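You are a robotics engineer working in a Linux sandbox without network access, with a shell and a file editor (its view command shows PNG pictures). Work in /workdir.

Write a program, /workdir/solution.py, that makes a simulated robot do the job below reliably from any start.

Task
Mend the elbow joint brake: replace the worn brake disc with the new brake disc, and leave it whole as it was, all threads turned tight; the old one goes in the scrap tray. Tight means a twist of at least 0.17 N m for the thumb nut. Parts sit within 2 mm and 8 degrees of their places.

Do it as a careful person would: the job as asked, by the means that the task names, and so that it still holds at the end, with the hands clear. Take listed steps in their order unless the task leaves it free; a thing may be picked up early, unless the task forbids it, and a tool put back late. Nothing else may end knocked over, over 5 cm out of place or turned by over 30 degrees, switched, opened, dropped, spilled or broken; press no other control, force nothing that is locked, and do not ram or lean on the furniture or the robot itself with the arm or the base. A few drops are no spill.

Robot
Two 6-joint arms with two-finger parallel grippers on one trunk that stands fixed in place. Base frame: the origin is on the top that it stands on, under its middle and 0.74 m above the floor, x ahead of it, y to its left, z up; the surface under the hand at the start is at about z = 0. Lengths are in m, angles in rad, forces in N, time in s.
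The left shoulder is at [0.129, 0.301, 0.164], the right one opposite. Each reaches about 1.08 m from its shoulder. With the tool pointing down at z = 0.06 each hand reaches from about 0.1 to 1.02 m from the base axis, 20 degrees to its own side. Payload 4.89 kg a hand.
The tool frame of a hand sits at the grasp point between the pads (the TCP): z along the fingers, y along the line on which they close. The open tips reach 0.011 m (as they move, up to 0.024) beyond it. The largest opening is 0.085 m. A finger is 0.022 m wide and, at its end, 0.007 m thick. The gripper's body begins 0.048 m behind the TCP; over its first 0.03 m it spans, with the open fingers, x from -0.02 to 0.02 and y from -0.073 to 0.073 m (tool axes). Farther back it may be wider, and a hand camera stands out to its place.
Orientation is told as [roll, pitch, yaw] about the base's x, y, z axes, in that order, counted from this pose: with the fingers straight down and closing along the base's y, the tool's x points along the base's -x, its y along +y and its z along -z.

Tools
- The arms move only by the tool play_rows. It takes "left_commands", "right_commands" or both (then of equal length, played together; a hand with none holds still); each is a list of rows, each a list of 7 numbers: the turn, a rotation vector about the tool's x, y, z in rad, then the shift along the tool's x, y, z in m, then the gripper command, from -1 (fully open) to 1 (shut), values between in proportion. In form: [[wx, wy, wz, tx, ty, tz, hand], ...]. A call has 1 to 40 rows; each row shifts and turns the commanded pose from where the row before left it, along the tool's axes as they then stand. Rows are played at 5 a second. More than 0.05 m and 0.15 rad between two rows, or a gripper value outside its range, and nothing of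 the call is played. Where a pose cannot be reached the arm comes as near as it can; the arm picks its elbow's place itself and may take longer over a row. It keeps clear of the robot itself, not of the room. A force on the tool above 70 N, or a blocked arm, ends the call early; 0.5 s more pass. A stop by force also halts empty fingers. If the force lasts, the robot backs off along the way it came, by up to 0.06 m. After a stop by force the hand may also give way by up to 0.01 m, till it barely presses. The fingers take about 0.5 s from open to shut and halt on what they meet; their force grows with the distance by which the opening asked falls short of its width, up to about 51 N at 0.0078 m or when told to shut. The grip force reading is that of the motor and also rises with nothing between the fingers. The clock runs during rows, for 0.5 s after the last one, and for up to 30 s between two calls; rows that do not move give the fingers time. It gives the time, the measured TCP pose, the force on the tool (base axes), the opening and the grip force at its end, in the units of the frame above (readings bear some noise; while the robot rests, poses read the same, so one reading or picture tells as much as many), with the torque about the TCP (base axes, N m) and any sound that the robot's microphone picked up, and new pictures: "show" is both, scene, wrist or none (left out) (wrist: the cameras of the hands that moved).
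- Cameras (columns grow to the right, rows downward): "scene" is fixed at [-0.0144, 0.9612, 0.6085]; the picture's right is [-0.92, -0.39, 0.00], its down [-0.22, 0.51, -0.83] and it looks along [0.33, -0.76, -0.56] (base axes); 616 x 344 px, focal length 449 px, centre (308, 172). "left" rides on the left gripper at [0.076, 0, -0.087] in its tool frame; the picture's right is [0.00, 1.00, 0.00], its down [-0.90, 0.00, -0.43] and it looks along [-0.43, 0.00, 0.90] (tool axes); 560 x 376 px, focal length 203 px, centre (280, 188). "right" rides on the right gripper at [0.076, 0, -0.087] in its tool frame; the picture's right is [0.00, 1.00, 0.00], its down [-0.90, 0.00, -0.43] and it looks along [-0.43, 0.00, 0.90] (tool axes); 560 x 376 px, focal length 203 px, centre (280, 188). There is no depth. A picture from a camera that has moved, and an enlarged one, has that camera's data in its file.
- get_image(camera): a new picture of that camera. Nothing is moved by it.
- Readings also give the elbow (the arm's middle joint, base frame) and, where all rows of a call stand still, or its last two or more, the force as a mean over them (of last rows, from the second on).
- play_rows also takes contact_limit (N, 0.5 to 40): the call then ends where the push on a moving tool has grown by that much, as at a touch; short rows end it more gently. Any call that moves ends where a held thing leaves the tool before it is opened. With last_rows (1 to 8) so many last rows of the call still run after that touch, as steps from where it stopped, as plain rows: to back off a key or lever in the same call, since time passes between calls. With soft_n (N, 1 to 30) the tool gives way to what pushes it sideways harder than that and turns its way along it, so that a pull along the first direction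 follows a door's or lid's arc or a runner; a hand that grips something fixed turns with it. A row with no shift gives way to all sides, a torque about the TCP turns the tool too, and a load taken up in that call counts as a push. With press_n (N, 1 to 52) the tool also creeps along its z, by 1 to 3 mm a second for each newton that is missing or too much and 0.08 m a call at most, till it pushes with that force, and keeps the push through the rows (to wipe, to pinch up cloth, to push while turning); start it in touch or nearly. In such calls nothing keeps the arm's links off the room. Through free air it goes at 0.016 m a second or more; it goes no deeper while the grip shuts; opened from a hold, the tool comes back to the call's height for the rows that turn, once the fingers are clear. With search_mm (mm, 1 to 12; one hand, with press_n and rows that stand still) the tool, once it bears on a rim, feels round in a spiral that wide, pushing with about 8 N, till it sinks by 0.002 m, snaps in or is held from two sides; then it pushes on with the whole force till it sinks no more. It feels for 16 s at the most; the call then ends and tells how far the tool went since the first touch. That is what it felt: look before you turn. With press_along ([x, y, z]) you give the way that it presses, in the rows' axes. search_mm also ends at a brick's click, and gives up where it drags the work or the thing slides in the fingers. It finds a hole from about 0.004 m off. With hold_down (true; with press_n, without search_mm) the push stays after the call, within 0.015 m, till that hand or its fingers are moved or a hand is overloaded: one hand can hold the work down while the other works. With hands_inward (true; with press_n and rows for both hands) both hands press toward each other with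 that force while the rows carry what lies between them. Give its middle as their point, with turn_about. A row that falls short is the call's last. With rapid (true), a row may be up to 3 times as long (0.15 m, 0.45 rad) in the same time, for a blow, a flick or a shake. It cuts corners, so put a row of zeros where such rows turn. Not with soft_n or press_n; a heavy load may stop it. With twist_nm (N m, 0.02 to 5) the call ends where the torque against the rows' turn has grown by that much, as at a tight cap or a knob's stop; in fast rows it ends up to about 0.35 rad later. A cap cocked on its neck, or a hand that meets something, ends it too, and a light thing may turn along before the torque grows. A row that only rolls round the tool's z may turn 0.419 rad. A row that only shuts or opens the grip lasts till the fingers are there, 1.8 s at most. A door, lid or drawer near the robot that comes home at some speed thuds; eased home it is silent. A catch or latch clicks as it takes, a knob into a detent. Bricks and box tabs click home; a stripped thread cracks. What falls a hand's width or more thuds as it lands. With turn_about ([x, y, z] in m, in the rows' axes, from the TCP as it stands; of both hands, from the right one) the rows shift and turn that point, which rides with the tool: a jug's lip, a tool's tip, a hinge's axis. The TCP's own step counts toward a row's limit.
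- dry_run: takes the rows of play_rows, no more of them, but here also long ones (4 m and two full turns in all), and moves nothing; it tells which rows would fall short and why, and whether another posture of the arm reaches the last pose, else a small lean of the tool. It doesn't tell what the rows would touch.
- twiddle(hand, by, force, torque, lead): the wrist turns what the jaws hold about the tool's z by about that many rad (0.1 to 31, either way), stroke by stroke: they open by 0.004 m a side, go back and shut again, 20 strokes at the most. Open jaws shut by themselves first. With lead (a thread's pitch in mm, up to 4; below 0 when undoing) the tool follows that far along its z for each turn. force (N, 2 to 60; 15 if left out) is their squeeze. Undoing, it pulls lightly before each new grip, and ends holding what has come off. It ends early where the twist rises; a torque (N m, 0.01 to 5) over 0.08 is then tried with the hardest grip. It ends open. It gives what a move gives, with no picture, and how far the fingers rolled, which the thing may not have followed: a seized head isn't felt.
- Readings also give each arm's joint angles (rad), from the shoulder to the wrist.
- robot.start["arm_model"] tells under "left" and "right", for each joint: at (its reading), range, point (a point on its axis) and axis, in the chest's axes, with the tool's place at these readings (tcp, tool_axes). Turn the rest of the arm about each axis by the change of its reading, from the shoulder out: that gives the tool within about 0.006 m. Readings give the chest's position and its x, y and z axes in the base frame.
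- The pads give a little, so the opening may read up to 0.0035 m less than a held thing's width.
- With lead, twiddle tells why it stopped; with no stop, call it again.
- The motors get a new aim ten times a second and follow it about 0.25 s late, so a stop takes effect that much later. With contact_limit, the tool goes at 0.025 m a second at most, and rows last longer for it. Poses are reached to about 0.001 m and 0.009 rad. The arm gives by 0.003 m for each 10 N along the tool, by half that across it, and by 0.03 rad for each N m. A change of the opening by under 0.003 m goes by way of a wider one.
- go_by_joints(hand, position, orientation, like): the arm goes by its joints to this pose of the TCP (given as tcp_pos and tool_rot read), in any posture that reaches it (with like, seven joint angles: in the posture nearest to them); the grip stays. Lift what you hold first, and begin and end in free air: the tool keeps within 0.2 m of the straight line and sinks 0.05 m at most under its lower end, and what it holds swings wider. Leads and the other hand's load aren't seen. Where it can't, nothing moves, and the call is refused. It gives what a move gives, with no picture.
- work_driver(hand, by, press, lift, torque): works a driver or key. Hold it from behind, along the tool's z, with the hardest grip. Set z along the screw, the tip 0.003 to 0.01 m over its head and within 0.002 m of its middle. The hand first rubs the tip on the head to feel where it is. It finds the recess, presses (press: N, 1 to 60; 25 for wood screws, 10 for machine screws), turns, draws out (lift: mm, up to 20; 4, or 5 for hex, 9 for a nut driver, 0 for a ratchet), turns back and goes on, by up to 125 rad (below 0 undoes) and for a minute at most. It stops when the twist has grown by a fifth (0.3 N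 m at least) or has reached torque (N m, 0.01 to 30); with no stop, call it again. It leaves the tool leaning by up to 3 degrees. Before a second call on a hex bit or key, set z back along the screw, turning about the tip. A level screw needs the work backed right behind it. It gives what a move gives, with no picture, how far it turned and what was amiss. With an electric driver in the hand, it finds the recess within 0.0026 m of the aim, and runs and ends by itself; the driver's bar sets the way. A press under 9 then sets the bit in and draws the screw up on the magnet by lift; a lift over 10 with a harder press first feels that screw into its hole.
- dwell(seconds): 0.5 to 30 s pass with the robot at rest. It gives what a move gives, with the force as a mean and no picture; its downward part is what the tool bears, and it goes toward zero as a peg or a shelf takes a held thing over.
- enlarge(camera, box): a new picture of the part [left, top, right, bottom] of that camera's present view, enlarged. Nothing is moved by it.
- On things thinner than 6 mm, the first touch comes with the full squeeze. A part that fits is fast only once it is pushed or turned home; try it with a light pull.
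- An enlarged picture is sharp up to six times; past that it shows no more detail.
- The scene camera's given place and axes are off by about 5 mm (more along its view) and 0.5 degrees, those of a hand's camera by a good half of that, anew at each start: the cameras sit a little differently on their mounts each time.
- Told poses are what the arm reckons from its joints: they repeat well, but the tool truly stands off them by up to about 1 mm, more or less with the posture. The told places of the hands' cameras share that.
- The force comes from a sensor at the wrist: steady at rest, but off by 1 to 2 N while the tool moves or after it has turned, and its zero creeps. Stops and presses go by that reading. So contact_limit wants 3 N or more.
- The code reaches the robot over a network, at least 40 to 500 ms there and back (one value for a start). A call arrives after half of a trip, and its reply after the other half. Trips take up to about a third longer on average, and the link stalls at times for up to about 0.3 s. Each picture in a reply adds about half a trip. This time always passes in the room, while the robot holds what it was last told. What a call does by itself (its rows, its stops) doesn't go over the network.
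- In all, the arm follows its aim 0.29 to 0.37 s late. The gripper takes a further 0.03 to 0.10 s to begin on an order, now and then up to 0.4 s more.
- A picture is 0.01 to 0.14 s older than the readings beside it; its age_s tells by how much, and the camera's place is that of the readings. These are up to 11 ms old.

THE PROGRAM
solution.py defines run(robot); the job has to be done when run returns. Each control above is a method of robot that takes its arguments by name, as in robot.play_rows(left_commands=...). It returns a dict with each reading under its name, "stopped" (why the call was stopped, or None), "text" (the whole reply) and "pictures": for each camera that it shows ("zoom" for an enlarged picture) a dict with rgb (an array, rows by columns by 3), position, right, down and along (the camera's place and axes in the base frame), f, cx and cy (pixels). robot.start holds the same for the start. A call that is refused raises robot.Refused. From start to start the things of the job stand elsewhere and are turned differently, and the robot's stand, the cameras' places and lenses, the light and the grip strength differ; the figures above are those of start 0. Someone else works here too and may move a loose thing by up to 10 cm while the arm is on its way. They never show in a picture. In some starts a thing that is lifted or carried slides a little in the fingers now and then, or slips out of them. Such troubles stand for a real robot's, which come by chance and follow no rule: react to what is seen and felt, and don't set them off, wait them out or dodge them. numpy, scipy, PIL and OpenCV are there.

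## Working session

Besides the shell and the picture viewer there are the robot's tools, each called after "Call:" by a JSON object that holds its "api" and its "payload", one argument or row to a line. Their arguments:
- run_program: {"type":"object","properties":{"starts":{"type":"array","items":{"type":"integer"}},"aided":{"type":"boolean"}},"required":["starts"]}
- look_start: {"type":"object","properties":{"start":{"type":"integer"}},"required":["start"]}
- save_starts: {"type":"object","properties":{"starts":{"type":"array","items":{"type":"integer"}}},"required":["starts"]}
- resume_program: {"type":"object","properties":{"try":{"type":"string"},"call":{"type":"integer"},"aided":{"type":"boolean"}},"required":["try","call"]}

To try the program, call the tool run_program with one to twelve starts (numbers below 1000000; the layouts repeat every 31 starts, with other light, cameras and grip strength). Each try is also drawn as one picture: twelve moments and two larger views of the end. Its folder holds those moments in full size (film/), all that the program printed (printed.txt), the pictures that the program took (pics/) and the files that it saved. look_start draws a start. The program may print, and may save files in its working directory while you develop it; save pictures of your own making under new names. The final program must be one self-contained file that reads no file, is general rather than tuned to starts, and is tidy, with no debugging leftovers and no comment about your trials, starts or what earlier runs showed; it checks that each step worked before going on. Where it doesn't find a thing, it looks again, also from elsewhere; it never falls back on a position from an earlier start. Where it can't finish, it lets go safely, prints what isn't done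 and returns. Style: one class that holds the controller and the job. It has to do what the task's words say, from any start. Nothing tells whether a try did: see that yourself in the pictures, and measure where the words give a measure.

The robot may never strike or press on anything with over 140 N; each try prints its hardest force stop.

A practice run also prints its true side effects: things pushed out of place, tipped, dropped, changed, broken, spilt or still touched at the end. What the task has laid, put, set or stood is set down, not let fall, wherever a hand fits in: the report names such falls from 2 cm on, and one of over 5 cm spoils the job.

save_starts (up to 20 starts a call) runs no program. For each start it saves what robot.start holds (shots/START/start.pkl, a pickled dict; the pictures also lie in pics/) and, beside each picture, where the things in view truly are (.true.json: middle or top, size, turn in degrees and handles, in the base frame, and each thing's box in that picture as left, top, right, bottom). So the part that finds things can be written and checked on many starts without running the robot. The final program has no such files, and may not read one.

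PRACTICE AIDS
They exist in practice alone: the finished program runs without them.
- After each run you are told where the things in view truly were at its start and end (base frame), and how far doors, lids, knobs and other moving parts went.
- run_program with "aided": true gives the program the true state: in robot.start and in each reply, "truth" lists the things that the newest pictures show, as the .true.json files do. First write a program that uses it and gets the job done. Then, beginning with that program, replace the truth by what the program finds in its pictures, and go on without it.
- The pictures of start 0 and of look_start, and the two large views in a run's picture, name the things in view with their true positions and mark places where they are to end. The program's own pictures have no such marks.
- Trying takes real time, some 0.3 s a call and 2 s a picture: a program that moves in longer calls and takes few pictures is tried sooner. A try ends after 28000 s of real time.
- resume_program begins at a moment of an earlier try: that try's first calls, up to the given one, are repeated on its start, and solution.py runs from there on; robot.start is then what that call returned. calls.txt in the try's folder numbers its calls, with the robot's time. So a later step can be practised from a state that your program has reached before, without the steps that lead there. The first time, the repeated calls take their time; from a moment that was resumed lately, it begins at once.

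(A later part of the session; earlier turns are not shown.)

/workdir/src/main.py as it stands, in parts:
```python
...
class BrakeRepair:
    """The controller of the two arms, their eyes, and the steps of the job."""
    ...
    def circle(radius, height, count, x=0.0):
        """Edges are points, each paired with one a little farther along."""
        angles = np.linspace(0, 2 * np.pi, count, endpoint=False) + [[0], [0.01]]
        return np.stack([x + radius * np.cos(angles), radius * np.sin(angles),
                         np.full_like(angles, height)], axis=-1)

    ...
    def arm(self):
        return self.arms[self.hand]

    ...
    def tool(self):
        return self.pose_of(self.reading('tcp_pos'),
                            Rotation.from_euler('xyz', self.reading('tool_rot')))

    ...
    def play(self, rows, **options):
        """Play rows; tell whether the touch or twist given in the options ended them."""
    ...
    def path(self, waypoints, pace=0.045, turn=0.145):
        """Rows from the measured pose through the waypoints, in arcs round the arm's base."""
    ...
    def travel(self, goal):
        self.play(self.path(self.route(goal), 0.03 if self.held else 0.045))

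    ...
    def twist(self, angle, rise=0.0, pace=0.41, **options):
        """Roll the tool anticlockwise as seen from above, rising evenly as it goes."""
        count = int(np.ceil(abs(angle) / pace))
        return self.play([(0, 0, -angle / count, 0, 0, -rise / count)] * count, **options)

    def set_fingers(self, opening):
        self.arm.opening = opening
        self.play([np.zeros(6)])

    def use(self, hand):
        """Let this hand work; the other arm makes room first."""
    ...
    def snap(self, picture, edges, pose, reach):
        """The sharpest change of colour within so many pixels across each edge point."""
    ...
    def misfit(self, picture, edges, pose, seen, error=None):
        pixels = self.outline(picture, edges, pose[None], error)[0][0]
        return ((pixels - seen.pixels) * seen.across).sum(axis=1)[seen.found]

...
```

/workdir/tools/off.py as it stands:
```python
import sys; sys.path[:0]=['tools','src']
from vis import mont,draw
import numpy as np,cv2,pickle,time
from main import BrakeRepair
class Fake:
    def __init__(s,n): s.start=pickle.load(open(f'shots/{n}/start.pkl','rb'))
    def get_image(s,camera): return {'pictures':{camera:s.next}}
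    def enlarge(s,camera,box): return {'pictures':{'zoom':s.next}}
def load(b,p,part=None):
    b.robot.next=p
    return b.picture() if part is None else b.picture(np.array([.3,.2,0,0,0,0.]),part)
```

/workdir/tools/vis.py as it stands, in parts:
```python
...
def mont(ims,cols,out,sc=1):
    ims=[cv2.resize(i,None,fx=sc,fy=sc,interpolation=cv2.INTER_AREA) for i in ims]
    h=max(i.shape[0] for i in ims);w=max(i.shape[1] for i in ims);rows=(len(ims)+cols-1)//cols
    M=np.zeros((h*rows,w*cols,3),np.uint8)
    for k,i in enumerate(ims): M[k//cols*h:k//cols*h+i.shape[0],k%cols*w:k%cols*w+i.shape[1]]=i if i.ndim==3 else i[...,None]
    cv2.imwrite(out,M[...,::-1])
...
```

View /workdir/v/a.png

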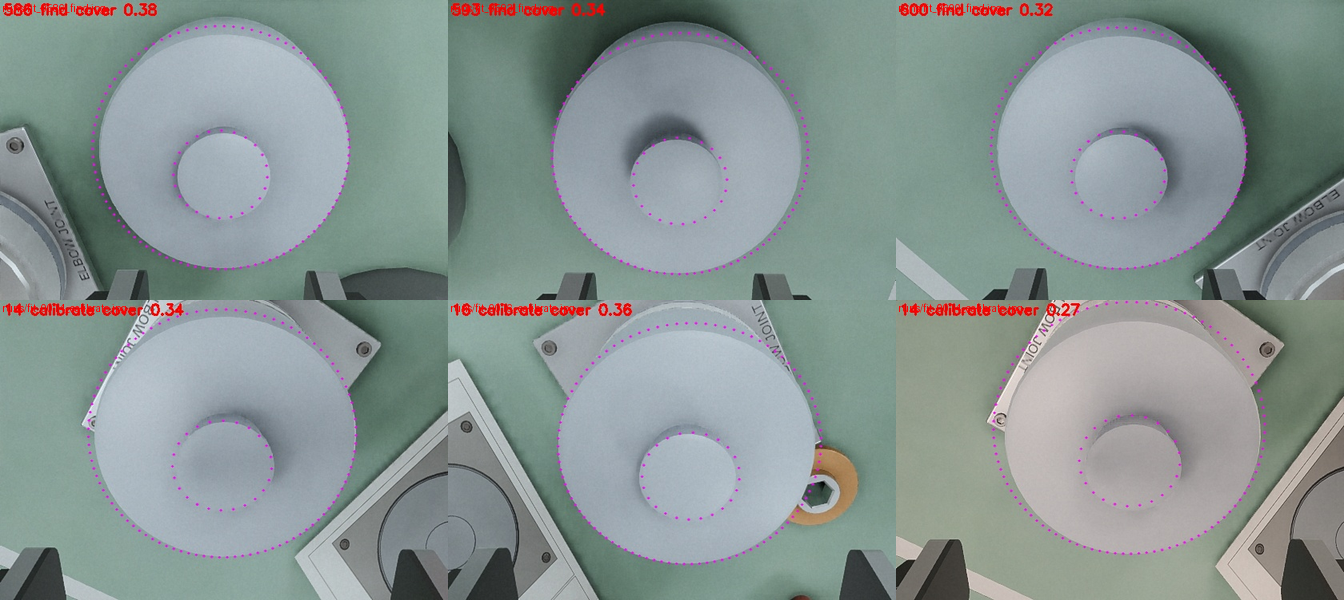

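```bash
cd /workdir && cat > tools/t2.py <<'E'
import sys; sys.path[:0]=['tools','src']
from off import *
from scipy.optimize import least_squares
for n in (0,13):
    b=BrakeRepair(Fake(n)); b.hand='right'
    P=pickle.load(open(f'runs/015_start{n}/pics.pkl','rb'))
    pics=[]
    for p in P:
        if p['name']=='cover' and p['who']=='find':
            t=[t for t in p['truth'] if 'cover' in t['name']]
            if t and np.hypot(*(np.array(t[0]['centre'][:2])-p['pose'][:2]))<.01:
                b.arm.camera_error=p['err']; b.arm.mat=p['mat']; pics.append(load(b,p,b.cover)); c=t[0]['centre']
    pics=pics[:9]
    print(n,len(pics),c)
    for r0,h0,N in((0.051,0.060,96),(0.0178,0.078,48)):
        x=np.array([c[0],c[1],r0,h0])
        for reach in(8,5,3,3):
            E=lambda x:b.circle(x[2],x[3],N); Po=lambda x:np.array([x[0],x[1],0,0,0,0.])
            S=[b.snap(p,E(x),Po(x),reach) for p in pics]
            r=least_squares(lambda x:np.concatenate([b.misfit(p,E(x),Po(x),s) for p,s in zip(pics,S)]),x,loss='cauchy',f_scale=.7,x_scale=.001); x=r.x
        print(np.round(x*1000,2),np.median(abs(r.fun)),[round(np.mean(s.found&(abs(s.offset)<1.2)),2) for s in S])
E
python tools/t2.py; cat shots/0/pics/*right*.true.json | head -c 1500
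```

```text
0 9 [0.113, 0.236, 0.039]
[113.49 236.14  51.35  59.63] 0.7707340268260101 [np.float64(0.66), np.float64(0.6), np.float64(0.57), np.float64(0.23), np.float64(0.35), np.float64(0.91), np.float64(0.16), np.float64(0.65), np.float64(0.8)]
[113.61 236.17  17.96  76.66] 0.37771738377417896 [np.float64(1.0), np.float64(0.81), np.float64(0.94), np.float64(0.19), np.float64(0.65), np.float64(0.5), np.float64(0.1), np.float64(1.0), np.float64(0.75)]
13 9 [0.164, 0.225, 0.039]
[163.94 226.01  51.37  59.62] 0.5873659775575798 [np.float64(0.54), np.float64(0.75), np.float64(0.75), np.float64(0.77), np.float64(0.64), np.float64(0.4), np.float64(0.78), np.float64(0.92), np.float64(0.73)]
[164.02 226.07  17.99  76.48] 0.5315487636459773 [np.float64(1.0), np.float64(0.77), np.float64(0.96), np.float64(0.88), np.float64(0.5), np.float64(0.31), np.float64(0.94), np.float64(0.54), np.float64(1.0)]
{"time_s": 0.0, "things": [{"name": "new brake disc", "centre": [0.227, 0.371, 0.008], "size": [0.056, 0.056, 0.016], "yaw": 138.0, "tilt": 0, "foot_top_z": [0.0, 0.016]}, {"name": "joint cover", "centre": [0.273, 0.275, 0.083], "size": [0.105, 0.105, 0.078], "yaw": -90.0, "tilt": 0, "foot_top_z": [0.044, 0.122], "box": [397, 4, 519, 109]}, {"name": "scrap", "top": [0.292, 0.519, 0.004], "size": [0.104, 0.094], "yaw": -69.0}, {"name": "leaflet", "centre": [0.499, 0.394, 0.133], "size": [0.42, 0.193, 0.265], "yaw": -97.0, "tilt": 0, "foot_top_z": [0.0, 0.265], "box": [333, 136, 560, 354]}, {"name": "legend plate", "centre": [0.308, -0.01, 0.018], "size": [0.058, 0.058, 0.003], "yaw": -90.0, "tilt": 0, "foot_top_z": [0.016, 0.019], "box": [222, 72, 258, 112]}, {"name": "red contact block", "centre": [0.213, -0.02, 0.022], "size": [0.012, 0.034, 0.044], "yaw": -90.0, "tilt": 0, "foot_top_z":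 [0.0, 0.044], "box": [218, 0, 235, 37]}, {"name": "cable gland", "centre": [0.306, -0.102, 0.01], "size": [0.034, 0.026, 0.021], "yaw": -75.0, "tilt": 0, "foot_top_z": [0.0, 0.021], "box": [174, 80, 200, 100]}, {"name": "green contact block", "centre": [0.213, -0.065, 0.022], "size": [0.012, 0.034, 0.044], "yaw": -90.0, "tilt": 0, "foot_top_z": [0.0, 0.044], "box": [184, 0, 206, 37]}, {"name": "red contact block", "centre": [0.213, -0.11, 0.022], "size": [0.012, 0.034, 0.044], "yaw": -90.0, "tilt": 0, "foot_top_z": [0.0, 0.044], "box": [149, 0, 177, 37]}, {"name": "scrap tray", "centre": [0.
```

```bash
cd /workdir && for n in 1 3 8; do echo == $n; grep -E "STEP|MISHAP|CAL" runs/015_start$n/log.txt | cut -c1-200; grep -E "FIT.*(tray|worn)" runs/015_start$n/log.txt | head -8 | cut -c1-230; done
```

```text
== 1
STEP survey [] call 2
STEP measure_joint ['cover', ''] call 12
   CAL cover [323.47, 225.32, 44.0, 0.0, 0.0, 0.0] [-0.49, -1.57, -2.53, 1.24, 1.06, 0.78]
STEP remove ['cover'] call 18
STEP measure_joint ['brake', ''] call 33
   CAL brake [323.5, 225.27, 0.0, 0.0, 0.0, -1568.86] [-0.32, -2.39, 1.19, 1.54, -0.39, 0.45]
STEP remove ['first thumb nut'] call 45
STEP remove ['second thumb nut'] call 118
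STEP remove ['magnet'] call 179
STEP scrap [] call 195
MISHAP call 254 the scrap tray is not to be seen
MISHAP call 294 the scrap tray is not to be seen
MISHAP call 335 the scrap tray is not to be seen
   FIT 199 find scrap tray [300.81, 394.07, 0.0] [0.0, 0.0, -78.9] d=[-0.95, -3.21, 0.0] share 0.75 TRUE [0.3, 0.395, 0.011] -79.0 {'tilt': 0, 'foot_top_z': [0.0, 0.022]}
   FIT 227 find scrap tray [58.93, 218.95, 0.0] [0.0, 0.0, -33.8] d=[-3.88, 4.88, 0.0] share 0.11 
   FIT 228 find scrap tray [710.88, 806.32, 0.0] [0.0, 0.0, -15.0] d=[0.07, -1.75, 0.0] share 0.42 
   FIT 235 find scrap tray [53.4, 225.2, 0.0] [0.0, 0.0, -101.2] d=[-5.41, 5.13, 0.0] share 0.09 TRUE [0.3, 0.395, 0.011] -79.0 {'tilt': 0, 'foot_top_z': [0.0, 0.022]}
   FIT 236 find scrap tray [-12.59, 534.12, 0.0] [0.0, 0.0, -111.4] d=[4.59, 0.05, 0.0] share 0.23 TRUE [0.3, 0.395, 0.011] -79.0 {'tilt': 0, 'foot_top_z': [0.0, 0.022]}
   FIT 237 find scrap tray [748.42, 440.53, 0.0] [0.0, 0.0, -111.6] d=[1.61, 2.45, 0.0] share 0.23 TRUE [0.3, 0.395, 0.011] -79.0 {'tilt': 0, 'foot_top_z': [0.0, 0.022]}
   FIT 241 find scrap tray [69.74, 216.21, 0.0] [0.0, 0.0, 6.5] d=[2.92, 0.14, 0.0] share 0.14 TRUE [0.3, 0.395, 0.011] -79.0 {'tilt': 0, 'foot_top_z': [0.0, 0.022]}
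   FIT 254 find scrap tray [637.51, 444.34, 0.0] [0.0, 0.0, -136.1] d=[2.69, -5.73, 0.0] share 0.11 TRUE [0.3, 0.395, 0.011] -79.0 {'tilt': 0, 'foot_top_z': [0.0, 0.022]}
== 3
STEP survey [] call 2
STEP measure_joint ['cover', ''] call 12
   CAL cover [322.32, 224.74, 44.0, 0.0, 0.0, 0.0] [-1.02, 1.37, -1.16, 1.31, 2.03, 1.09]
STEP remove ['cover'] call 18
STEP measure_joint ['brake', ''] call 38
   CAL brake [322.36, 224.58, 0.0, 0.0, 0.0, -1564.39] [-1.41, 0.51, 2.89, 1.11, 3.11, 0.33]
STEP remove ['first thumb nut'] call 50
STEP remove ['second thumb nut'] call 140
STEP remove ['magnet'] call 212
MISHAP call 225 the magnet slipped out of the fingers
STEP scrap [] call 227
MISHAP call 313 the scrap tray is not to be seen
MISHAP call 360 the scrap tray is not to be seen
MISHAP call 408 the scrap tray is not to be seen
   FIT 231 find scrap tray [329.65, 509.53, 0.0] [0.0, 0.0, 58.4] d=[-4.65, 2.18, 0.0] share 0.55 TRUE [0.331, 0.51, 0.011] -122.0 {'tilt': 0, 'foot_top_z': [0.0, 0.022]}
   FIT 275 find scrap tray [252.51, 390.18, 0.0] [0.0, 0.0, 9.0] d=[-5.13, 4.64, 0.0] share 0.14 TRUE [0.331, 0.51, 0.011] -122.0 {'tilt': 0, 'foot_top_z': [0.0, 0.022]}
   FIT 279 find scrap tray [258.19, 384.1, 0.0] [0.0, 0.0, 78.9] d=[-5.46, 6.57, 0.0] share 0.11 TRUE [0.331, 0.51, 0.011] -122.0 {'tilt': 0, 'foot_top_z': [0.0, 0.022]}
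   FIT 286 find scrap tray [256.36, 363.94, 0.0] [0.0, 0.0, 55.3] d=[-5.29, -3.59, 0.0] share 0.11 TRUE [0.331, 0.51, 0.011] -122.0 {'tilt': 0, 'foot_top_z': [0.0, 0.022]}
   FIT 290 find scrap tray [309.46, 504.13, 0.0] [0.0, 0.0, -19.9] d=[-2.18, -3.4, 0.0] share 0.31 TRUE [0.331, 0.51, 0.011] -122.0 {'tilt': 0, 'foot_top_z': [0.0, 0.022]}
   FIT 291 find scrap tray [261.69, 365.11, 0.0] [0.0, 0.0, 103.0] d=[-5.95, -0.42, 0.0] share 0.06 TRUE [0.331, 0.51, 0.011] -122.0 {'tilt': 0, 'foot_top_z': [0.0, 0.022]}
   FIT 292 find scrap tray [-39.79, 578.52, 0.0] [0.0, 0.0, 42.2] d=[-5.43, 0.99, 0.0] share 0.39 TRUE [0.331, 0.51, 0.011] -122.0 {'tilt': 0, 'foot_top_z': [0.0, 0.022]}
   FIT 299 find scrap tray [328.1, 494.21, 0.0] [0.0, 0.0, 148.2] d=[-3.54, -1.33, 0.0] share 0.38 TRUE [0.331, 0.51, 0.011] -122.0 {'tilt': 0, 'foot_top_z': [0.0, 0.022]}
== 8
STEP survey [] call 2
STEP measure_joint ['cover', ''] call 12
MISHAP call 18 the pictures of the cover do not agree
   CAL cover [271.04, 276.14, 44.0, 0.0, 0.0, 0.0] [14.31, 18.17, -3.72, 75.12, -68.16, -0.07]
STEP remove ['cover'] call 26
STEP measure_joint ['brake', ''] call 41
   CAL brake [271.45, 276.28, 0.0, 0.0, 0.0, 1575.92] [-0.34, 0.53, -5.38, 3.98, -1.38, -0.4]
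STEP remove ['first thumb nut'] call 53
STEP remove ['second thumb nut'] call 133
STEP remove ['magnet'] call 214
STEP scrap [] call 229
MISHAP call 291 the scrap tray is not to be seen
MISHAP call 304 the scrap tray is not to be seen
   FIT 233 find scrap tray [269.01, 560.71, 0.0] [0.0, 0.0, -62.8] d=[0.92, 0.08, 0.0] share 0.42 TRUE [0.272, 0.562, 0.011] -63.0 {'tilt': 0, 'foot_top_z': [0.0, 0.022]}
   FIT 237 find scrap tray [270.38, 562.27, 0.0] [0.0, 0.0, -62.9] d=[2.29, -0.36, 0.0] share 0.67 TRUE [0.272, 0.562, 0.011] -63.0 {'tilt': 0, 'foot_top_z': [0.0, 0.022]}
```

```bash
cd /workdir && sed -n '/STEP scrap/,/MISHAP/p' runs/015_start1/log.txt | head -32 | cut -c1-230; sed -n '/STEP scrap/,$p' runs/015_start8/log.txt | grep -v FIT | tail -32| cut -c1-330; cat > tools/t3.py <<'E'
import sys; sys.path[:0]=['tools','src']
from off import *
ims=[]
for n,lo,hi in((1,195,226),(3,227,280),(8,229,310)):
    P=pickle.load(open(f'runs/015_start{n}/pics.pkl','rb'))
    Q=[p for p in P if lo<=p['n']<=hi and p['name'] is None]
    for p in (Q[:4] if n!=8 else Q[1:5]):
        im=p['rgb'].copy(); cv2.putText(im,f"{n} {p['n']}",(4,18),0,.6,(255,0,0),2); ims.append(im)
mont(ims,4,'v/a.png',.7)
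E
python tools/t3.py
```

```text
STEP scrap [] call 195
 197 t422.9 find/travel n11  p=[300.3, 390.5, 180.5] r=[0.006, 0.003, 1.126] F=[-0.6, 1.1, -0.6] T=[-0.15, -0.06, -0.01] w=0.0781 g=0.0 
   FIT 199 find scrap tray [300.81, 394.07, 0.0] [0.0, 0.0, -78.9] d=[-0.95, -3.21, 0.0] share 0.75 TRUE [0.3, 0.395, 0.011] -79.0 {'tilt': 0, 'foot_top_z': [0.0, 0.022]}
 202 t427.4 grasp/travel n5  p=[323.4, 225.0, 124.4] r=[-0.002, -0.005, 1.574] F=[-0.6, 0.0, -0.4] T=[0.01, -0.08, 0.0] w=0.0459 g=0.0 
 203 t428.8 go_down/settle n1  p=[323.3, 225.5, 113.3] r=[-0.002, 0.007, 1.574] F=[-0.5, 0.3, -0.1] T=[-0.06, -0.08, 0.0] w=0.0459 g=0.1 
 204 t430.1 go_down/settle n1  p=[323.2, 225.4, 113.8] r=[-0.002, -0.005, 1.566] F=[-0.3, -0.1, -0.1] T=[-0.01, -0.06, 0.0] w=0.0459 g=0.1 
 205 t431.4 go_down/settle n1  p=[323.5, 225.2, 114.5] r=[0.005, 0.002, 1.574] F=[-0.1, 0.1, -0.4] T=[-0.01, -0.03, -0.01] w=0.0465 g=0.1 
 206 t432.8 go_down/settle n1  p=[323.5, 225.3, 113.4] r=[-0.002, -0.005, 1.574] F=[-0.4, 0.0, -0.1] T=[-0.01, -0.07, 0.0] w=0.0465 g=0.0 
 207 t435.1 go_down/rise n6 {'contact_limit': 8} p=[323.4, 225.5, 84.0] r=[-0.002, -0.005, 1.574] F=[-0.1, -0.5, 0.0] T=[0.08, 0.0, 0.0] w=0.0459 g=0.1 
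 208 t436.8 close_on/set_fingers n1  p=[323.0, 225.5, 84.1] r=[0.0, -0.002, 1.574] F=[-2.7, 1.4, 0.2] T=[0.07, 0.04, 0.0] w=0.0279 g=38.0 
 209 t438.9 take/rise n5 {'contact_limit': 30} p=[323.3, 225.4, 108.5] r=[-0.002, -0.005, 1.574] F=[-0.4, 0.0, -1.0] T=[-0.02, -0.05, 0.01] w=0.0279 g=39.5 
 211 t442.9 set_down/travel n12  p=[301.1, 393.5, 58.4] r=[-0.0, 0.007, 1.129] F=[0.0, 1.2, -1.1] T=[-0.15, 0.04, 0.02] w=0.0279 g=39.1 
 212 t445.7 set_down/rise n12 {'contact_limit': 5} p=[301.0, 393.4, 38.3] r=[-0.0, 0.007, 1.129] F=[0.3, 0.4, 0.7] T=[-0.03, -0.01, 0.02] w=0.0279 g=39.2 ['stopped in row 9 (right hand): the force on the tool changed by as much as
 213 t447.2 release/set_fingers n1  p=[301.0, 393.4, 38.3] r=[-0.0, 0.007, 1.129] F=[-0.1, 0.0, 0.0] T=[0.0, -0.02, 0.01] w=0.0456 g=0.0 
 214 t448.9 release/rise n3  p=[301.0, 393.7, 73.7] r=[0.001, 0.006, 1.129] F=[-0.1, 0.7, -0.5] T=[-0.1, -0.03, -0.02] w=0.0456 g=0.0 
 216 t451.1 find/travel n3  p=[300.6, 394.2, 179.4] r=[-0.004, -0.003, 1.121] F=[-0.4, 0.4, -0.7] T=[-0.07, -0.05, -0.02] w=0.0456 g=0.0 
 219 t456.1 find/travel n14  p=[300.2, 394.6, 179.5] r=[0.001, -0.004, 3.13] F=[-0.1, -3.0, 0.6] T=[0.36, -0.09, -0.01] w=0.0456 g=0.1 
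 222 t464.0 find/travel n28  p=[300.2, 394.3, 179.5] r=[0.003, 0.004, -0.875] F=[0.0, 7.1, -2.3] T=[-0.91, 0.18, 0.04] w=0.0456 g=0.1 
 225 t469.8 find/travel n18  p=[300.2, 20.1, 320.6] r=[-0.002, 0.003, 1.569] F=[0.0, -0.8, -0.1] T=[0.07, -0.02, -0.01] w=0.0456 g=0.1 
   FIT 227 find scrap tray [58.93, 218.95, 0.0] [0.0, 0.0, -33.8] d=[-3.88, 4.88, 0.0] share 0.11 
   FIT 228 find scrap tray [710.88, 806.32, 0.0] [0.0, 0.0, -15.0] d=[0.07, -1.75, 0.0] share 0.42 
 230 t476.0 find/travel n11  p=[380.4, 180.4, 301.1] r=[-0.004, -0.002, -3.14] F=[-0.1, -3.2, 1.1] T=[0.38, -0.12, 0.0] w=0.0456 g=0.1 
 233 t480.5 find/travel n11  p=[270.4, 310.5, 269.6] r=[0.002, -0.002, 1.564] F=[0.1, -0.9, 0.0] T=[0.12, -0.04, 0.01] w=0.0456 g=0.1 
   FIT 235 find scrap tray [53.4, 225.2, 0.0] [0.0, 0.0, -101.2] d=[-5.41, 5.13, 0.0] share 0.09 TRUE [0.3, 0.395, 0.011] -79.0 {'tilt': 0, 'foot_top_z': [0.0, 0.022]}
   FIT 236 find scrap tray [-12.59, 534.12, 0.0] [0.0, 0.0, -111.4] d=[4.59, 0.05, 0.0] share 0.23 TRUE [0.3, 0.395, 0.011] -79.0 {'tilt': 0, 'foot_top_z': [0.0, 0.022]}
   FIT 237 find scrap tray [748.42, 440.53, 0.0] [0.0, 0.0, -111.6] d=[1.61, 2.45, 0.0] share 0.23 TRUE [0.3, 0.395, 0.011] -79.0 {'tilt': 0, 'foot_top_z': [0.0, 0.022]}
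 239 t487.5 find/travel n11  p=[169.7, 249.1, 320.2] r=[0.002, 0.0, 0.002] F=[0.2, 4.0, -1.6] T=[-0.5, 0.14, 0.02] w=0.0456 g=0.0 
   FIT 241 find scrap tray [69.74, 216.21, 0.0] [0.0, 0.0, 6.5] d=[2.92, 0.14, 0.0] share 0.14 TRUE [0.3, 0.395, 0.011] -79.0 {'tilt': 0, 'foot_top_z': [0.0, 0.022]}
 243 t492.4 find/travel n9  p=[199.9, 299.4, 279.8] r=[-0.001, 0.002, -1.202] F=[0.2, 8.2, -2.8] T=[-1.05, 0.23, 0.03] w=0.0456 g=0.0 
 246 t497.4 find/travel n13  p=[420.6, 101.5, 360.1] r=[0.0, 0.005, 0.604] F=[-0.1, 1.8, -0.9] T=[-0.22, 0.02, 0.0] w=0.0456 g=0.1 
 249 t502.9 find/travel n16  p=[239.8, 119.4, 358.8] r=[0.006, -0.005, 2.799] F=[0.1, -3.1, 0.3] T=[0.39, -0.07, -0.01] w=0.0456 g=0.0 
 252 t506.1 find/travel n5  p=[359.7, 259.8, 299.7] r=[-0.007, -0.003, 2.201] F=[-0.1, -2.2, 0.0] T=[0.29, -0.11, -0.01] w=0.0456 g=0.1 
 278 t428.5 set_down/rise n12 {'contact_limit': 5} p=[266.0, 550.3, 45.7] r=[0.369, -0.136, 1.228] F=[-0.3, -0.4, -0.7] T=[0.06, -0.03, 0.0] w=0.028 g=46.6 ['stopped in row 10 (right hand): the force on the tool changed by as much as was asked; the']
 279 t429.7 release/set_fingers n1  p=[266.0, 550.3, 46.0] r=[0.369, -0.136, 1.228] F=[0.1, -0.4, 0.0] T=[0.05, 0.01, 0.01] w=0.0465 g=0.1 
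 280 t431.0 release/rise n3  p=[266.1, 550.3, 81.0] r=[0.37, -0.136, 1.228] F=[0.1, -0.1, -0.2] T=[0.03, 0.01, -0.01] w=0.0465 g=0.0 
   unreachable [0.238, 0.411, 0.18, 0.0, 0.0, 1.203]
   unreachable [0.238, 0.411, 0.18, 0.0, 0.0, 3.203]
   unreachable [0.238, 0.411, 0.18, 0.0, 0.0, -0.797]
   unreachable [0.3, 0.02, 0.32, 0.0, 0.0, 1.57]
   unreachable [0.38, 0.18, 0.3, 0.0, 0.0, 3.14]
   unreachable [0.27, 0.31, 0.27, 0.0, 0.0, 1.57]
   unreachable [0.17, 0.25, 0.32, 0.0, 0.0, 0.0]
   unreachable [0.2, 0.3, 0.28, 0.0, 0.0, -1.2]
   unreachable [0.42, 0.1, 0.36, 0.0, 0.0, 0.6]
   unreachable [0.24, 0.12, 0.36, 0.0, 0.0, 2.8]
   unreachable [0.36, 0.26, 0.3, 0.0, 0.0, 2.2]
MISHAP call 291 the scrap tray is not to be seen
 292 t433.3 _run_code/set_fingers n1  p=[266.0, 550.3, 80.8] r=[0.369, -0.135, 1.228] F=[0.3, 0.6, 0.1] T=[-0.08, 0.04, -0.01] w=0.0465 g=0.0 
 293 t434.6 _run_code/rise n3  p=[265.7, 550.3, 110.2] r=[0.369, -0.135, 1.228] F=[0.3, 0.5, 0.3] T=[-0.08, 0.05, -0.01] w=0.0465 g=0.0 
   unreachable [0.238, 0.411, 0.18, 0.0, 0.0, 1.203]
   unreachable [0.238, 0.411, 0.18, 0.0, 0.0, 3.203]
   unreachable [0.238, 0.411, 0.18, 0.0, 0.0, -0.797]
   unreachable [0.3, 0.02, 0.32, 0.0, 0.0, 1.57]
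   unreachable [0.38, 0.18, 0.3, 0.0, 0.0, 3.14]
   unreachable [0.27, 0.31, 0.27, 0.0, 0.0, 1.57]
   unreachable [0.17, 0.25, 0.32, 0.0, 0.0, 0.0]
   unreachable [0.2, 0.3, 0.28, 0.0, 0.0, -1.2]
   unreachable [0.42, 0.1, 0.36, 0.0, 0.0, 0.6]
   unreachable [0.24, 0.12, 0.36, 0.0, 0.0, 2.8]
   unreachable [0.36, 0.26, 0.3, 0.0, 0.0, 2.2]
MISHAP call 304 the scrap tray is not to be seen
 305 t436.8 _run_code/set_fingers n1  p=[265.7, 550.4, 110.1] r=[0.369, -0.135, 1.228] F=[0.3, 0.0, 0.0] T=[0.01, 0.04, -0.01] w=0.0465 g=0.0 
 306 t438.2 _run_code/rise n3  p=[265.1, 550.0, 133.1] r=[0.369, -0.135, 1.228] F=[0.3, -0.4, 0.2] T=[0.03, 0.05, 0.04] w=0.0465 g=0.1 ['right hand out of reach, approached as far as the arm can: row 3 (row 3: the arm would mee']
 307 t439.2 withdraw/travel n19  p=[265.1, 550.0, 133.2] r=[0.369, -0.135, 1.228] F=[0.8, 0.0, 0.2] T=[-0.01, 0.11, 0.03] w=0.0465 g=0.1 ['right hand out of reach, approached as far as the arm can: row 1 (row 1: the arm would mee']
```

View /workdir/v/a.png

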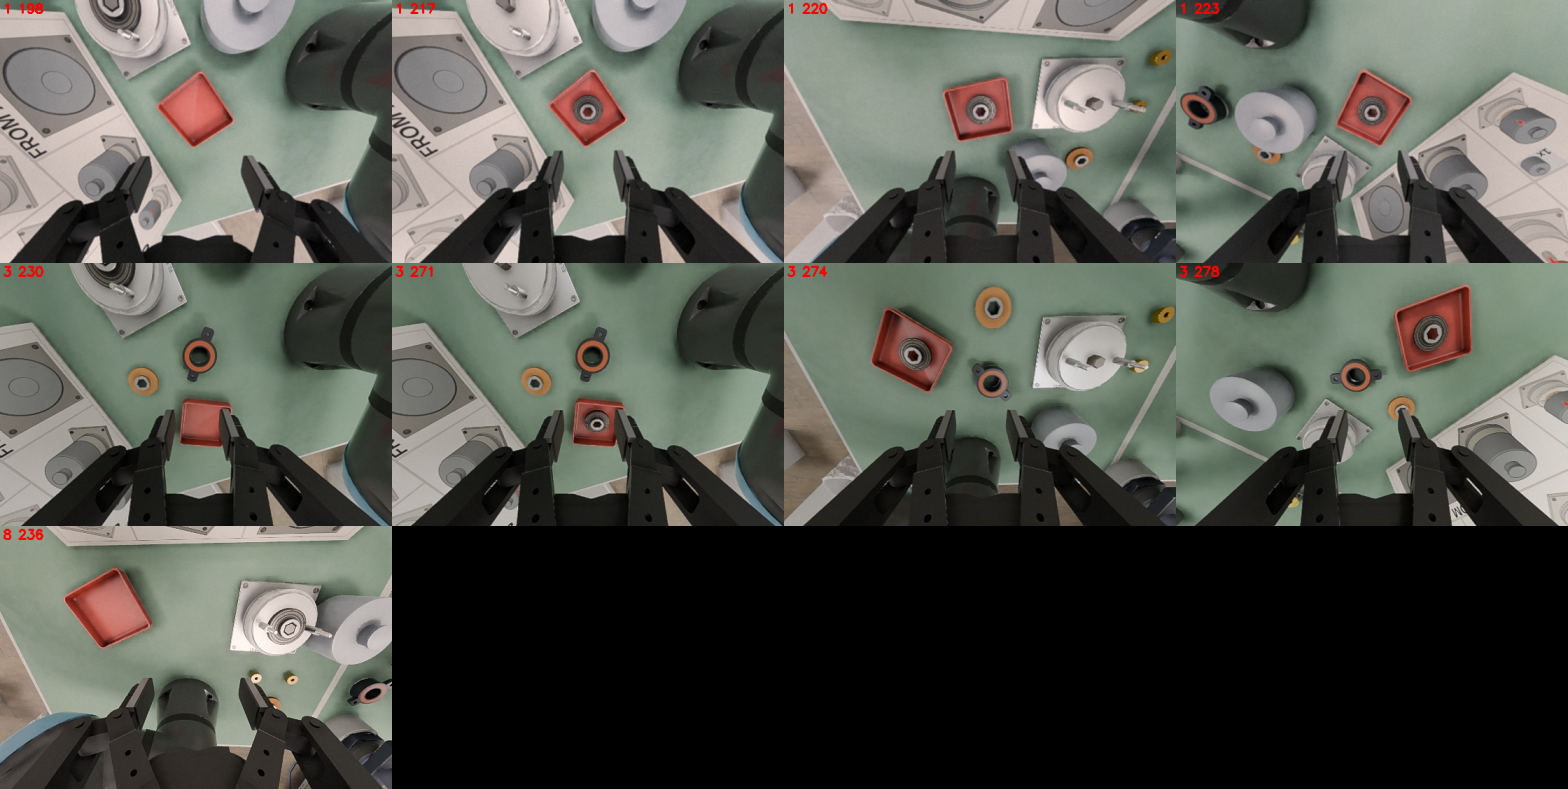

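```bash
cd /workdir && sed -n 200,208p runs/015_start1/calls.txt | cut -c1-300; sed -n '/STEP remove ..first/,/STEP remove ..second/p' runs/015_start1/log.txt | head -48 | cut -c1-200; cat tools/lay.py; python tools/lay.py 2>&1 | head -24
```

```text
200 424.9 s dry_run
201 425.3 s dry_run
202 427.4 s play_rows
203 428.8 s play_rows
204 430.1 s play_rows
205 431.4 s play_rows
206 432.8 s play_rows
207 435.1 s play_rows
208 436.8 s play_rows
STEP remove ['first thumb nut'] call 45
 46 t109.5 unscrew/travel n40  p=[324.0, 189.0, 159.8] r=[-0.001, 0.004, -1.941] F=[0.8, 11.8, -3.7] T=[-1.47, 0.41, 0.04] w=0.0381 g=0.0 
 47 t110.8 unscrew/travel n1  p=[324.1, 189.3, 148.8] r=[-0.001, 0.003, -1.941] F=[1.0, 11.3, -3.5] T=[-1.43, 0.42, 0.06] w=0.0381 g=0.0 
 48 t112.1 go_down/settle n1  p=[323.5, 188.5, 139.4] r=[-0.001, 0.003, -1.941] F=[0.6, 10.9, -3.5] T=[-1.37, 0.37, 0.07] w=0.0381 g=0.0 
 49 t113.4 go_down/settle n1  p=[323.4, 190.0, 139.5] r=[-0.001, 0.003, -1.941] F=[0.7, 11.0, -3.9] T=[-1.37, 0.38, 0.05] w=0.0381 g=0.0 
 50 t114.8 go_down/settle n1  p=[323.7, 189.2, 139.2] r=[0.007, -0.002, -1.932] F=[0.6, 11.5, -3.8] T=[-1.45, 0.38, 0.04] w=0.0381 g=0.1 
 51 t116.1 go_down/settle n1  p=[323.7, 189.5, 139.3] r=[-0.005, -0.005, -1.941] F=[0.5, 11.4, -3.7] T=[-1.44, 0.37, 0.04] w=0.0381 g=0.1 
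 52 t118.6 go_down/rise n7 {'contact_limit': 8} p=[323.7, 189.5, 109.1] r=[-0.007, -0.005, -1.941] F=[-0.1, -0.3, 0.5] T=[0.04, -0.02, 0.0] w=0.0381 g=0.0 
 53 t119.9 go_down/settle n1  p=[323.7, 189.4, 109.1] r=[-0.001, 0.003, -1.941] F=[-0.4, -0.1, 0.5] T=[0.02, -0.05, 0.01] w=0.0381 g=0.1 
 54 t121.5 stroke_start/set_fingers n1  p=[322.9, 188.7, 109.2] r=[-0.001, 0.003, -1.941] F=[0.2, 0.1, 0.0] T=[0.0, 0.04, 0.0] w=0.0319 g=0.1 
 55 t122.8 stroke_start/settle n1  p=[323.6, 189.4, 109.1] r=[0.007, -0.003, -1.941] F=[0.1, -0.4, 0.1] T=[0.07, 0.0, 0.0] w=0.0319 g=0.1 
 56 t124.1 stroke_start/settle n1  p=[323.7, 189.4, 110.1] r=[-0.001, 0.003, -1.941] F=[0.4, 0.1, -0.1] T=[0.0, 0.05, 0.0] w=0.0319 g=0.0 
 57 t125.4 stroke_start/settle n1  p=[323.7, 189.3, 108.9] r=[-0.001, 0.003, -1.941] F=[-0.3, 0.6, 0.2] T=[-0.09, -0.05, -0.01] w=0.0319 g=0.0 
 58 t127.0 close_on/set_fingers n1  p=[323.0, 189.5, 109.1] r=[-0.001, 0.004, -1.932] F=[-2.7, 1.0, 0.8] T=[0.02, -0.05, -0.03] w=0.0229 g=38.9 
 59 t131.1 unscrew/twist n15  p=[322.9, 189.3, 110.0] r=[0.003, -0.001, -2.418] F=[-2.6, -9.6, 1.3] T=[1.62, -0.39, -0.06] w=0.0229 g=38.6 
 60 t132.6 on_thread/rise n2  p=[322.9, 189.3, 110.0] r=[0.004, -0.002, -2.414] F=[-1.8, -8.1, -5.4] T=[1.65, -0.48, -0.06] w=0.0229 g=38.7 
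 61 t133.9 on_thread/rise n1  p=[322.9, 189.3, 110.0] r=[0.004, -0.002, -2.414] F=[-2.5, -9.9, 1.6] T=[1.61, -0.38, -0.06] w=0.0229 g=38.7 
 62 t135.9 stroke_start/set_fingers n1  p=[322.9, 189.3, 109.9] r=[0.003, -0.002, -2.412] F=[-0.3, -12.6, 4.4] T=[1.58, -0.39, -0.05] w=0.0319 g=0.0 
 63 t140.0 stroke_start/twist n15  p=[323.9, 188.9, 110.4] r=[0.001, 0.003, -1.944] F=[-0.3, 0.0, 0.5] T=[0.01, -0.06, -0.01] w=0.0319 g=0.1 
 64 t141.3 stroke_start/settle n1  p=[322.9, 189.6, 110.3] r=[0.001, 0.002, -1.944] F=[0.4, -0.1, -0.2] T=[0.03, 0.05, 0.0] w=0.0319 g=0.1 
 65 t142.7 stroke_start/settle n1  p=[323.9, 188.9, 110.3] r=[-0.006, -0.003, -1.936] F=[0.1, 0.2, -0.4] T=[-0.02, 0.01, 0.0] w=0.0319 g=0.1 
 66 t144.0 stroke_start/settle n1  p=[323.9, 188.9, 110.3] r=[0.001, 0.002, -1.935] F=[0.0, 0.4, -0.5] T=[-0.05, 0.0, 0.01] w=0.0319 g=0.1 
 67 t145.3 stroke_start/settle n1  p=[323.1, 189.4, 110.5] r=[0.007, -0.003, -1.944] F=[0.2, -0.1, 0.0] T=[0.02, 0.03, 0.0] w=0.0319 g=0.0 
 68 t146.7 stroke_start/settle n1  p=[324.4, 189.6, 109.3] r=[0.001, 0.004, -1.944] F=[0.0, 0.0, 0.0] T=[0.02, 0.01, 0.0] w=0.0319 g=0.1 
 69 t148.2 close_on/set_fingers n1  p=[323.2, 190.1, 109.9] r=[-0.003, -0.001, -1.937] F=[-2.5, 1.9, 0.8] T=[-0.01, 0.1, 0.0] w=0.0229 g=39.3 
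 70 t152.3 unscrew/twist n15  p=[323.4, 190.0, 110.6] r=[-0.004, -0.001, -2.423] F=[-1.0, -12.3, 0.9] T=[1.61, -0.41, -0.06] w=0.0229 g=38.4 
 71 t153.8 on_thread/rise n2  p=[323.4, 189.9, 110.6] r=[-0.004, -0.001, -2.423] F=[-2.3, -8.9, -5.2] T=[1.66, -0.43, -0.05] w=0.0229 g=39.0 
 72 t155.2 on_thread/rise n1  p=[323.4, 190.0, 110.6] r=[-0.005, -0.002, -2.423] F=[-0.8, -12.9, 0.7] T=[1.64, -0.38, -0.03] w=0.0229 g=38.6 
 73 t156.7 stroke_start/set_fingers n1  p=[324.1, 189.8, 111.3] r=[-0.005, -0.002, -2.423] F=[-0.7, -13.1, 3.6] T=[1.66, -0.43, -0.05] w=0.0316 g=0.0 
 74 t160.9 stroke_start/twist n15  p=[324.2, 189.7, 110.8] r=[-0.003, -0.002, -1.941] F=[0.2, 0.1, -0.5] T=[0.0, 0.03, 0.01] w=0.0316 g=0.2 
 75 t162.3 stroke_start/settle n1  p=[323.6, 188.7, 111.5] r=[-0.004, 0.001, -1.941] F=[0.2, 0.2, -0.3] T=[-0.01, 0.04, -0.01] w=0.0316 g=0.0 
 76 t163.6 stroke_start/settle n1  p=[323.3, 190.3, 110.4] r=[0.002, 0.006, -1.932] F=[-0.2, -0.1, 0.1] T=[0.02, -0.02, -0.02] w=0.0316 g=0.0 
 77 t164.9 stroke_start/settle n1  p=[323.4, 188.7, 111.8] r=[0.003, -0.006, -1.941] F=[0.1, 0.1, 0.1] T=[0.0, 0.01, -0.01] w=0.0316 g=0.1 
 78 t166.3 stroke_start/settle n1  p=[324.0, 189.5, 110.9] r=[-0.004, -0.001, -1.941] F=[-0.1, 0.0, 0.0] T=[-0.01, 0.0, 0.01] w=0.0316 g=0.1 
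 79 t167.6 stroke_start/settle n1  p=[324.0, 189.5, 111.0] r=[0.002, 0.005, -1.941] F=[0.2, -0.1, 0.1] T=[0.03, 0.03, 0.0] w=0.0316 g=0.1 
 80 t169.1 close_on/set_fingers n1  p=[323.1, 189.4, 110.9] r=[0.005, 0.008, -1.939] F=[0.3, 2.8, -0.2] T=[0.14, 0.15, -0.02] w=0.0229 g=38.3 
 81 t173.2 unscrew/twist n15  p=[323.0, 189.4, 112.1] r=[-0.003, 0.0, -2.428] F=[-0.7, -11.9, 2.2] T=[1.65, -0.39, -0.06] w=0.0229 g=38.8 
 82 t174.8 on_thread/rise n2  p=[323.0, 189.4, 112.1] r=[-0.003, 0.0, -2.428] F=[0.6, -10.8, -7.3] T=[1.7, -0.43, -0.03] w=0.0229 g=39.5 
 83 t176.1 on_thread/rise n1  p=[323.0, 189.4, 112.1] r=[-0.003, 0.0, -2.428] F=[-0.8, -13.3, 0.9] T=[1.64, -0.38, -0.04] w=0.0229 g=39.1 
 84 t177.6 stroke_start/set_fingers n1  p=[323.3, 189.5, 113.0] r=[0.003, 0.007, -2.428] F=[-0.4, -13.0, 3.9] T=[1.66, -0.38, -0.06] w=0.0316 g=0.1 
 85 t181.8 stroke_start/twist n15  p=[323.3, 189.4, 112.5] r=[0.004, 0.0, -1.933] F=[0.5, 0.1, 0.2] T=[-0.01, 0.06, -0.01] w=0.0316 g=0.0 
 86 t183.1 stroke_start/settle n1  p=[323.3, 189.5, 112.5] r=[-0.003, 0.006, -1.943] F=[0.3, -0.1, -0.1] T=[0.02, 0.05, -0.01] w=0.0316 g=0.1 
 87 t184.4 stroke_start/settle n1  p=[323.9, 188.6, 112.4] r=[-0.001, -0.003, -1.936] F=[0.6, 0.1, -0.1] T=[-0.02, 0.08, -0.02] w=0.0316 g=0.0 
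 88 t185.8 stroke_start/settle n1  p=[323.3, 189.4, 111.2] r=[-0.001, -0.002, -1.936] F=[0.4, -0.1, 0.4] T=[0.0, 0.05, 0.0] w=0.0316 g=0.0 
 89 t187.1 stroke_start/settle n1  p=[323.3, 189.3, 112.1] r=[-0.001, -0.002, -1.944] F=[-0.2, 0.1, 0.2] T=[-0.01, -0.01, -0.01] w=0.0316 g=0.0 
 90 t188.6 close_on/set_fingers n1  p=[322.9, 189.5, 112.2] r=[0.0, 0.0, -1.946] F=[-1.5, 0.8, 0.5] T=[0.07, 0.1, -0.03] w=0.0229 g=38.7 
 91 t192.8 unscrew/twist n15  p=[322.9, 189.4, 113.0] r=[0.001, -0.002, -2.431] F=[-1.1, -12.0, 2.7] T=[1.66, -0.37, -0.07] w=0.0229 g=38.9 
 92 t194.3 on_thread/rise n2  p=[323.0, 189.4, 113.1] r=[0.0, 0.0, -2.431] F=[-1.4, -8.0, -7.1] T=[1.72, -0.42, -0.06] w=0.0229 g=39.1 
import json,pickle,glob,numpy as np
for s in range(20):
    st=pickle.load(open(f'shots/{s}/start.pkl','rb'))
    T={}
    for c in ('scene','left','right'):
        for t in json.load(open(f'shots/{s}/pics/000_{c}.true.json'))['things']:
            T[(t['name'],tuple(t.get('centre',t.get('top'))))]=t
    print(s,'L',st['left_tcp_pos'],st['left_tool_rot'],'R',st['right_tcp_pos'],st['right_tool_rot'],'chest',st['chest position'], 'Lbase',st['arm_model']['left']['point'][0], 'cam',st['pictures']['scene']['position'])
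    print('    ',' | '.join(f"{k[0]} {list(k[1])} {t['yaw']:.0f}" for k,t in sorted(T.items()) if k[0] in('new brake disc','joint cover','scrap tray','leaflet','legend plate')))
    print('    ',set(k[0] for k in T)-{'new brake disc','joint cover','scrap tray','leaflet','legend plate','scrap'}, [(t['size']) for k,t in sorted(T.items()) if k[0] in('new brake disc','joint cover','scrap tray')])
0 L [0.4523, 0.4926, 0.3343] [0.0, 0.002, 0.0] R [0.3843, 0.0557, 0.2939] [0.0, 0.0, 0.0] chest [-0.0001, -0.0002, 0.164] Lbase [0.06, 0.42, 0.0] cam [-0.0144  0.9612  0.6085]
     joint cover [0.273, 0.275, 0.083] -90 | leaflet [0.499, 0.394, 0.133] -97 | leaflet [0.572, -0.265, 0.133] -90 | legend plate [0.308, -0.01, 0.018] -90 | new brake disc [0.227, 0.371, 0.008] 138 | scrap tray [0.292, 0.519, 0.011] -69
     {'cable gland', 'red contact block', 'green contact block'} [[0.105, 0.105, 0.078], [0.056, 0.056, 0.016], [0.11, 0.1, 0.022]]
1 L [0.3965, 0.5248, 0.3481] [0.0, 0.0, 0.0] R [0.4704, 0.0616, 0.2872] [0.0, 0.0, 0.0] chest [0.0, 0.0001, 0.1639] Lbase [0.06, 0.42, 0.0] cam [-0.1967 -0.4232  1.0143]
     joint cover [0.323, 0.225, 0.083] -90 | leaflet [0.521, 0.381, 0.133] -94 | legend plate [0.358, -0.06, 0.018] -90 | new brake disc [0.187, 0.177, 0.008] -172 | scrap tray [0.3, 0.395, 0.011] -79
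     {'cable gland', 'red contact block', 'green contact block'} [[0.105, 0.105, 0.078], [0.056, 0.056, 0.016], [0.11, 0.1, 0.022]]
2 L [0.3129, 0.7858, 0.3002] [0.0, 0.0, 0.0] R [0.4664, 0.0887, 0.3271] [0.0, 0.0, 0.0] chest [0.0001, 0.0, 0.164] Lbase [0.06, 0.42, 0.0] cam [-0.0329 -0.15    0.8551]
     joint cover [0.273, 0.275, 0.083] -90 | leaflet [0.526, 0.467, 0.133] -84 | leaflet [0.572, -0.265, 0.133] -90 | legend plate [0.308, -0.01, 0.018] -90 | new brake disc [0.156, 0.148, 0.008] 178 | scrap tray [0.286, 0.521, 0.011] -98
     {'cable gland', 'red contact block', 'green contact block'} [[0.105, 0.105, 0.078], [0.056, 0.056, 0.016], [0.11, 0.1, 0.022]]
3 L [0.3939, 0.5741, 0.2833] [0.0, -0.001, 0.003] R [0.388, 0.0109, 0.3681] [0.0, 0.0, 0.002] chest [-0.0001, -0.0001, 0.164] Lbase [0.06, 0.42, 0.0] cam [-0.077  -0.1452  0.7855]
     joint cover [0.323, 0.225, 0.083] -90 | leaflet [0.611, 0.412, 0.133] -94 | legend plate [0.358, -0.06, 0.018] -90 | new brake disc [0.397, 0.372, 0.008] -172 | scrap tray [0.331, 0.51, 0.011] -122
     {'cable gland', 'red contact block', 'green contact block'} [[0.105, 0.105, 0.078], [0.056, 0.056, 0.016], [0.11, 0.1, 0.022]]
4 L [0.4761, 0.513, 0.3378] [0.0, 0.0, 0.0] R [0.3864, 0.0376, 0.3774] [0.0, 0.0, 0.0] chest [-0.0001, 0.0, 0.1642] Lbase [0.06, 0.42, 0.0] cam [-0.0502 -0.1689  0.8582]
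     joint cover [0.323, 0.225, 0.083] -90 | leaflet [0.587, 0.431, 0.133] -82 | legend plate [0.358, -0.06, 0.018] -90 | new brake disc [0.132, 0.106, 0.008] 127 | scrap tray [0.333, 0.458, 0.011] -72
     {'cable gland', 'red contact block', 'green contact block'} [[0.105, 0.105, 0.078], [0.056, 0.056, 0.016], [0.11, 0.1, 0.022]]
5 L [0.4708, 0.5069, 0.309] [0.002, 0.002, 0.0] R [0.3871, 0.0328, 0.3814] [0.0, 0.0, 0.0] chest [0.0001, -0.0, 0.1641] Lbase [0.06, 0.42, 0.0] cam [ 0.0044 -0.2176  0.8726]
     joint cover [0.273, 0.175, 0.083] -90 | leaflet [0.538, 0.364, 0.133] -83 | legend plate [0.308, -0.11, 0.018] -90 | new brake disc [0.105, 0.146, 0.008] 75 | scrap tray [0.231, 0.427, 0.011] -106
     {'cable gland', 'red contact block', 'green contact block'} [[0.105, 0.105, 0.078], [0.056, 0.056, 0.016], [0.11, 0.1, 0.022]]
6 L [0.4256, 0.5271, 0.3846] [-0.002, 0.002, 0.0] R [0.4664, 0.0871, 0.3039] [0.0, 0.0, 0.0] chest [-0.0001, 0.0001, 0.1642] Lbase [0.06, 0.42, 0.0] cam [0.0117 0.7306 0.8244]
     joint cover [0.273, 0.275, 0.083] -90 | leaflet [0.533, 0.391, 0.133] -94 | leaflet [0.572, -0.265, 0.133] -90 | legend plate [0.308, -0.01, 0.018] -90 | new brake disc [0.364, 0.134, 0.008] -130 | scrap tray [0.263, 0.436, 0.011] 71
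     {'cable gland'} [[0.105, 0.105, 0.078], [0.056, 0.056, 0.016], [0.11, 0.1, 0.022]]
7 L [0.3542, 0.542, 0.3796] [0.0, 0.0, 0.0] R [0.3846, 0.0531, 0.3793] [0.002, 0.0, 0.0] chest [-0.0, -0.0001, 0.1641] Lbase [0.06, 0.42, 0.0] cam [-0.1929 -0.2114  0.7601]
     joint cover [0.323, 0.225, 0.083] -90 | leaflet [0.591, 0.357, 0.133] -95 | legend plate [0.358, -0.06, 0.018] -90 | new brake disc [0.148, 0.073, 0.008] 142 | scrap tray [0.274, 0.433, 0.011] -129
     {'cable gland', 'red contact block', 'green contact block'} [[0.105, 0.105, 0.078], [0.056, 0.056, 0.016], [0.11, 0.1, 0.022]]
```

```bash
cd /workdir && cp src/main.py src/main_v1.py && cat > tools/e1.py <<'E'

def run(robot):
    b=BrakeRepair(robot); b.hand='left'; b.use('right')
    g=np.array([.3,.22,.16,0,0,1.57]); b.travel(g)
    f=lambda: np.round((b.tool()-g)*1000,1).tolist()
    print('zero rows')
    for k in range(8): b.play([np.zeros(6)]); print(f())
    print('fingers')
    for k in range(6): b.set_fingers(.03+.02*(k%2)); print(f())
    print('steps of 0.3mm along tool y')
    for k in range(10): b.play([[0,0,0,0,.0003,0]]); print(f())
    print('steps of 0.002 about tool x')
    for k in range(10): b.play([[.002,0,0,0,0,0]]); print(f())
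    print('up-down')
    for k in range(8): b.play([[0,0,0,0,0,-.005],[0,0,0,0,0,.005]]); print(f())
    print('twist')
    for k in range(6): b.twist(2.5*(1-2*(k%2))); print(f())
E
cat src/main.py tools/e1.py > solution.py
```

```text
(no output)
```

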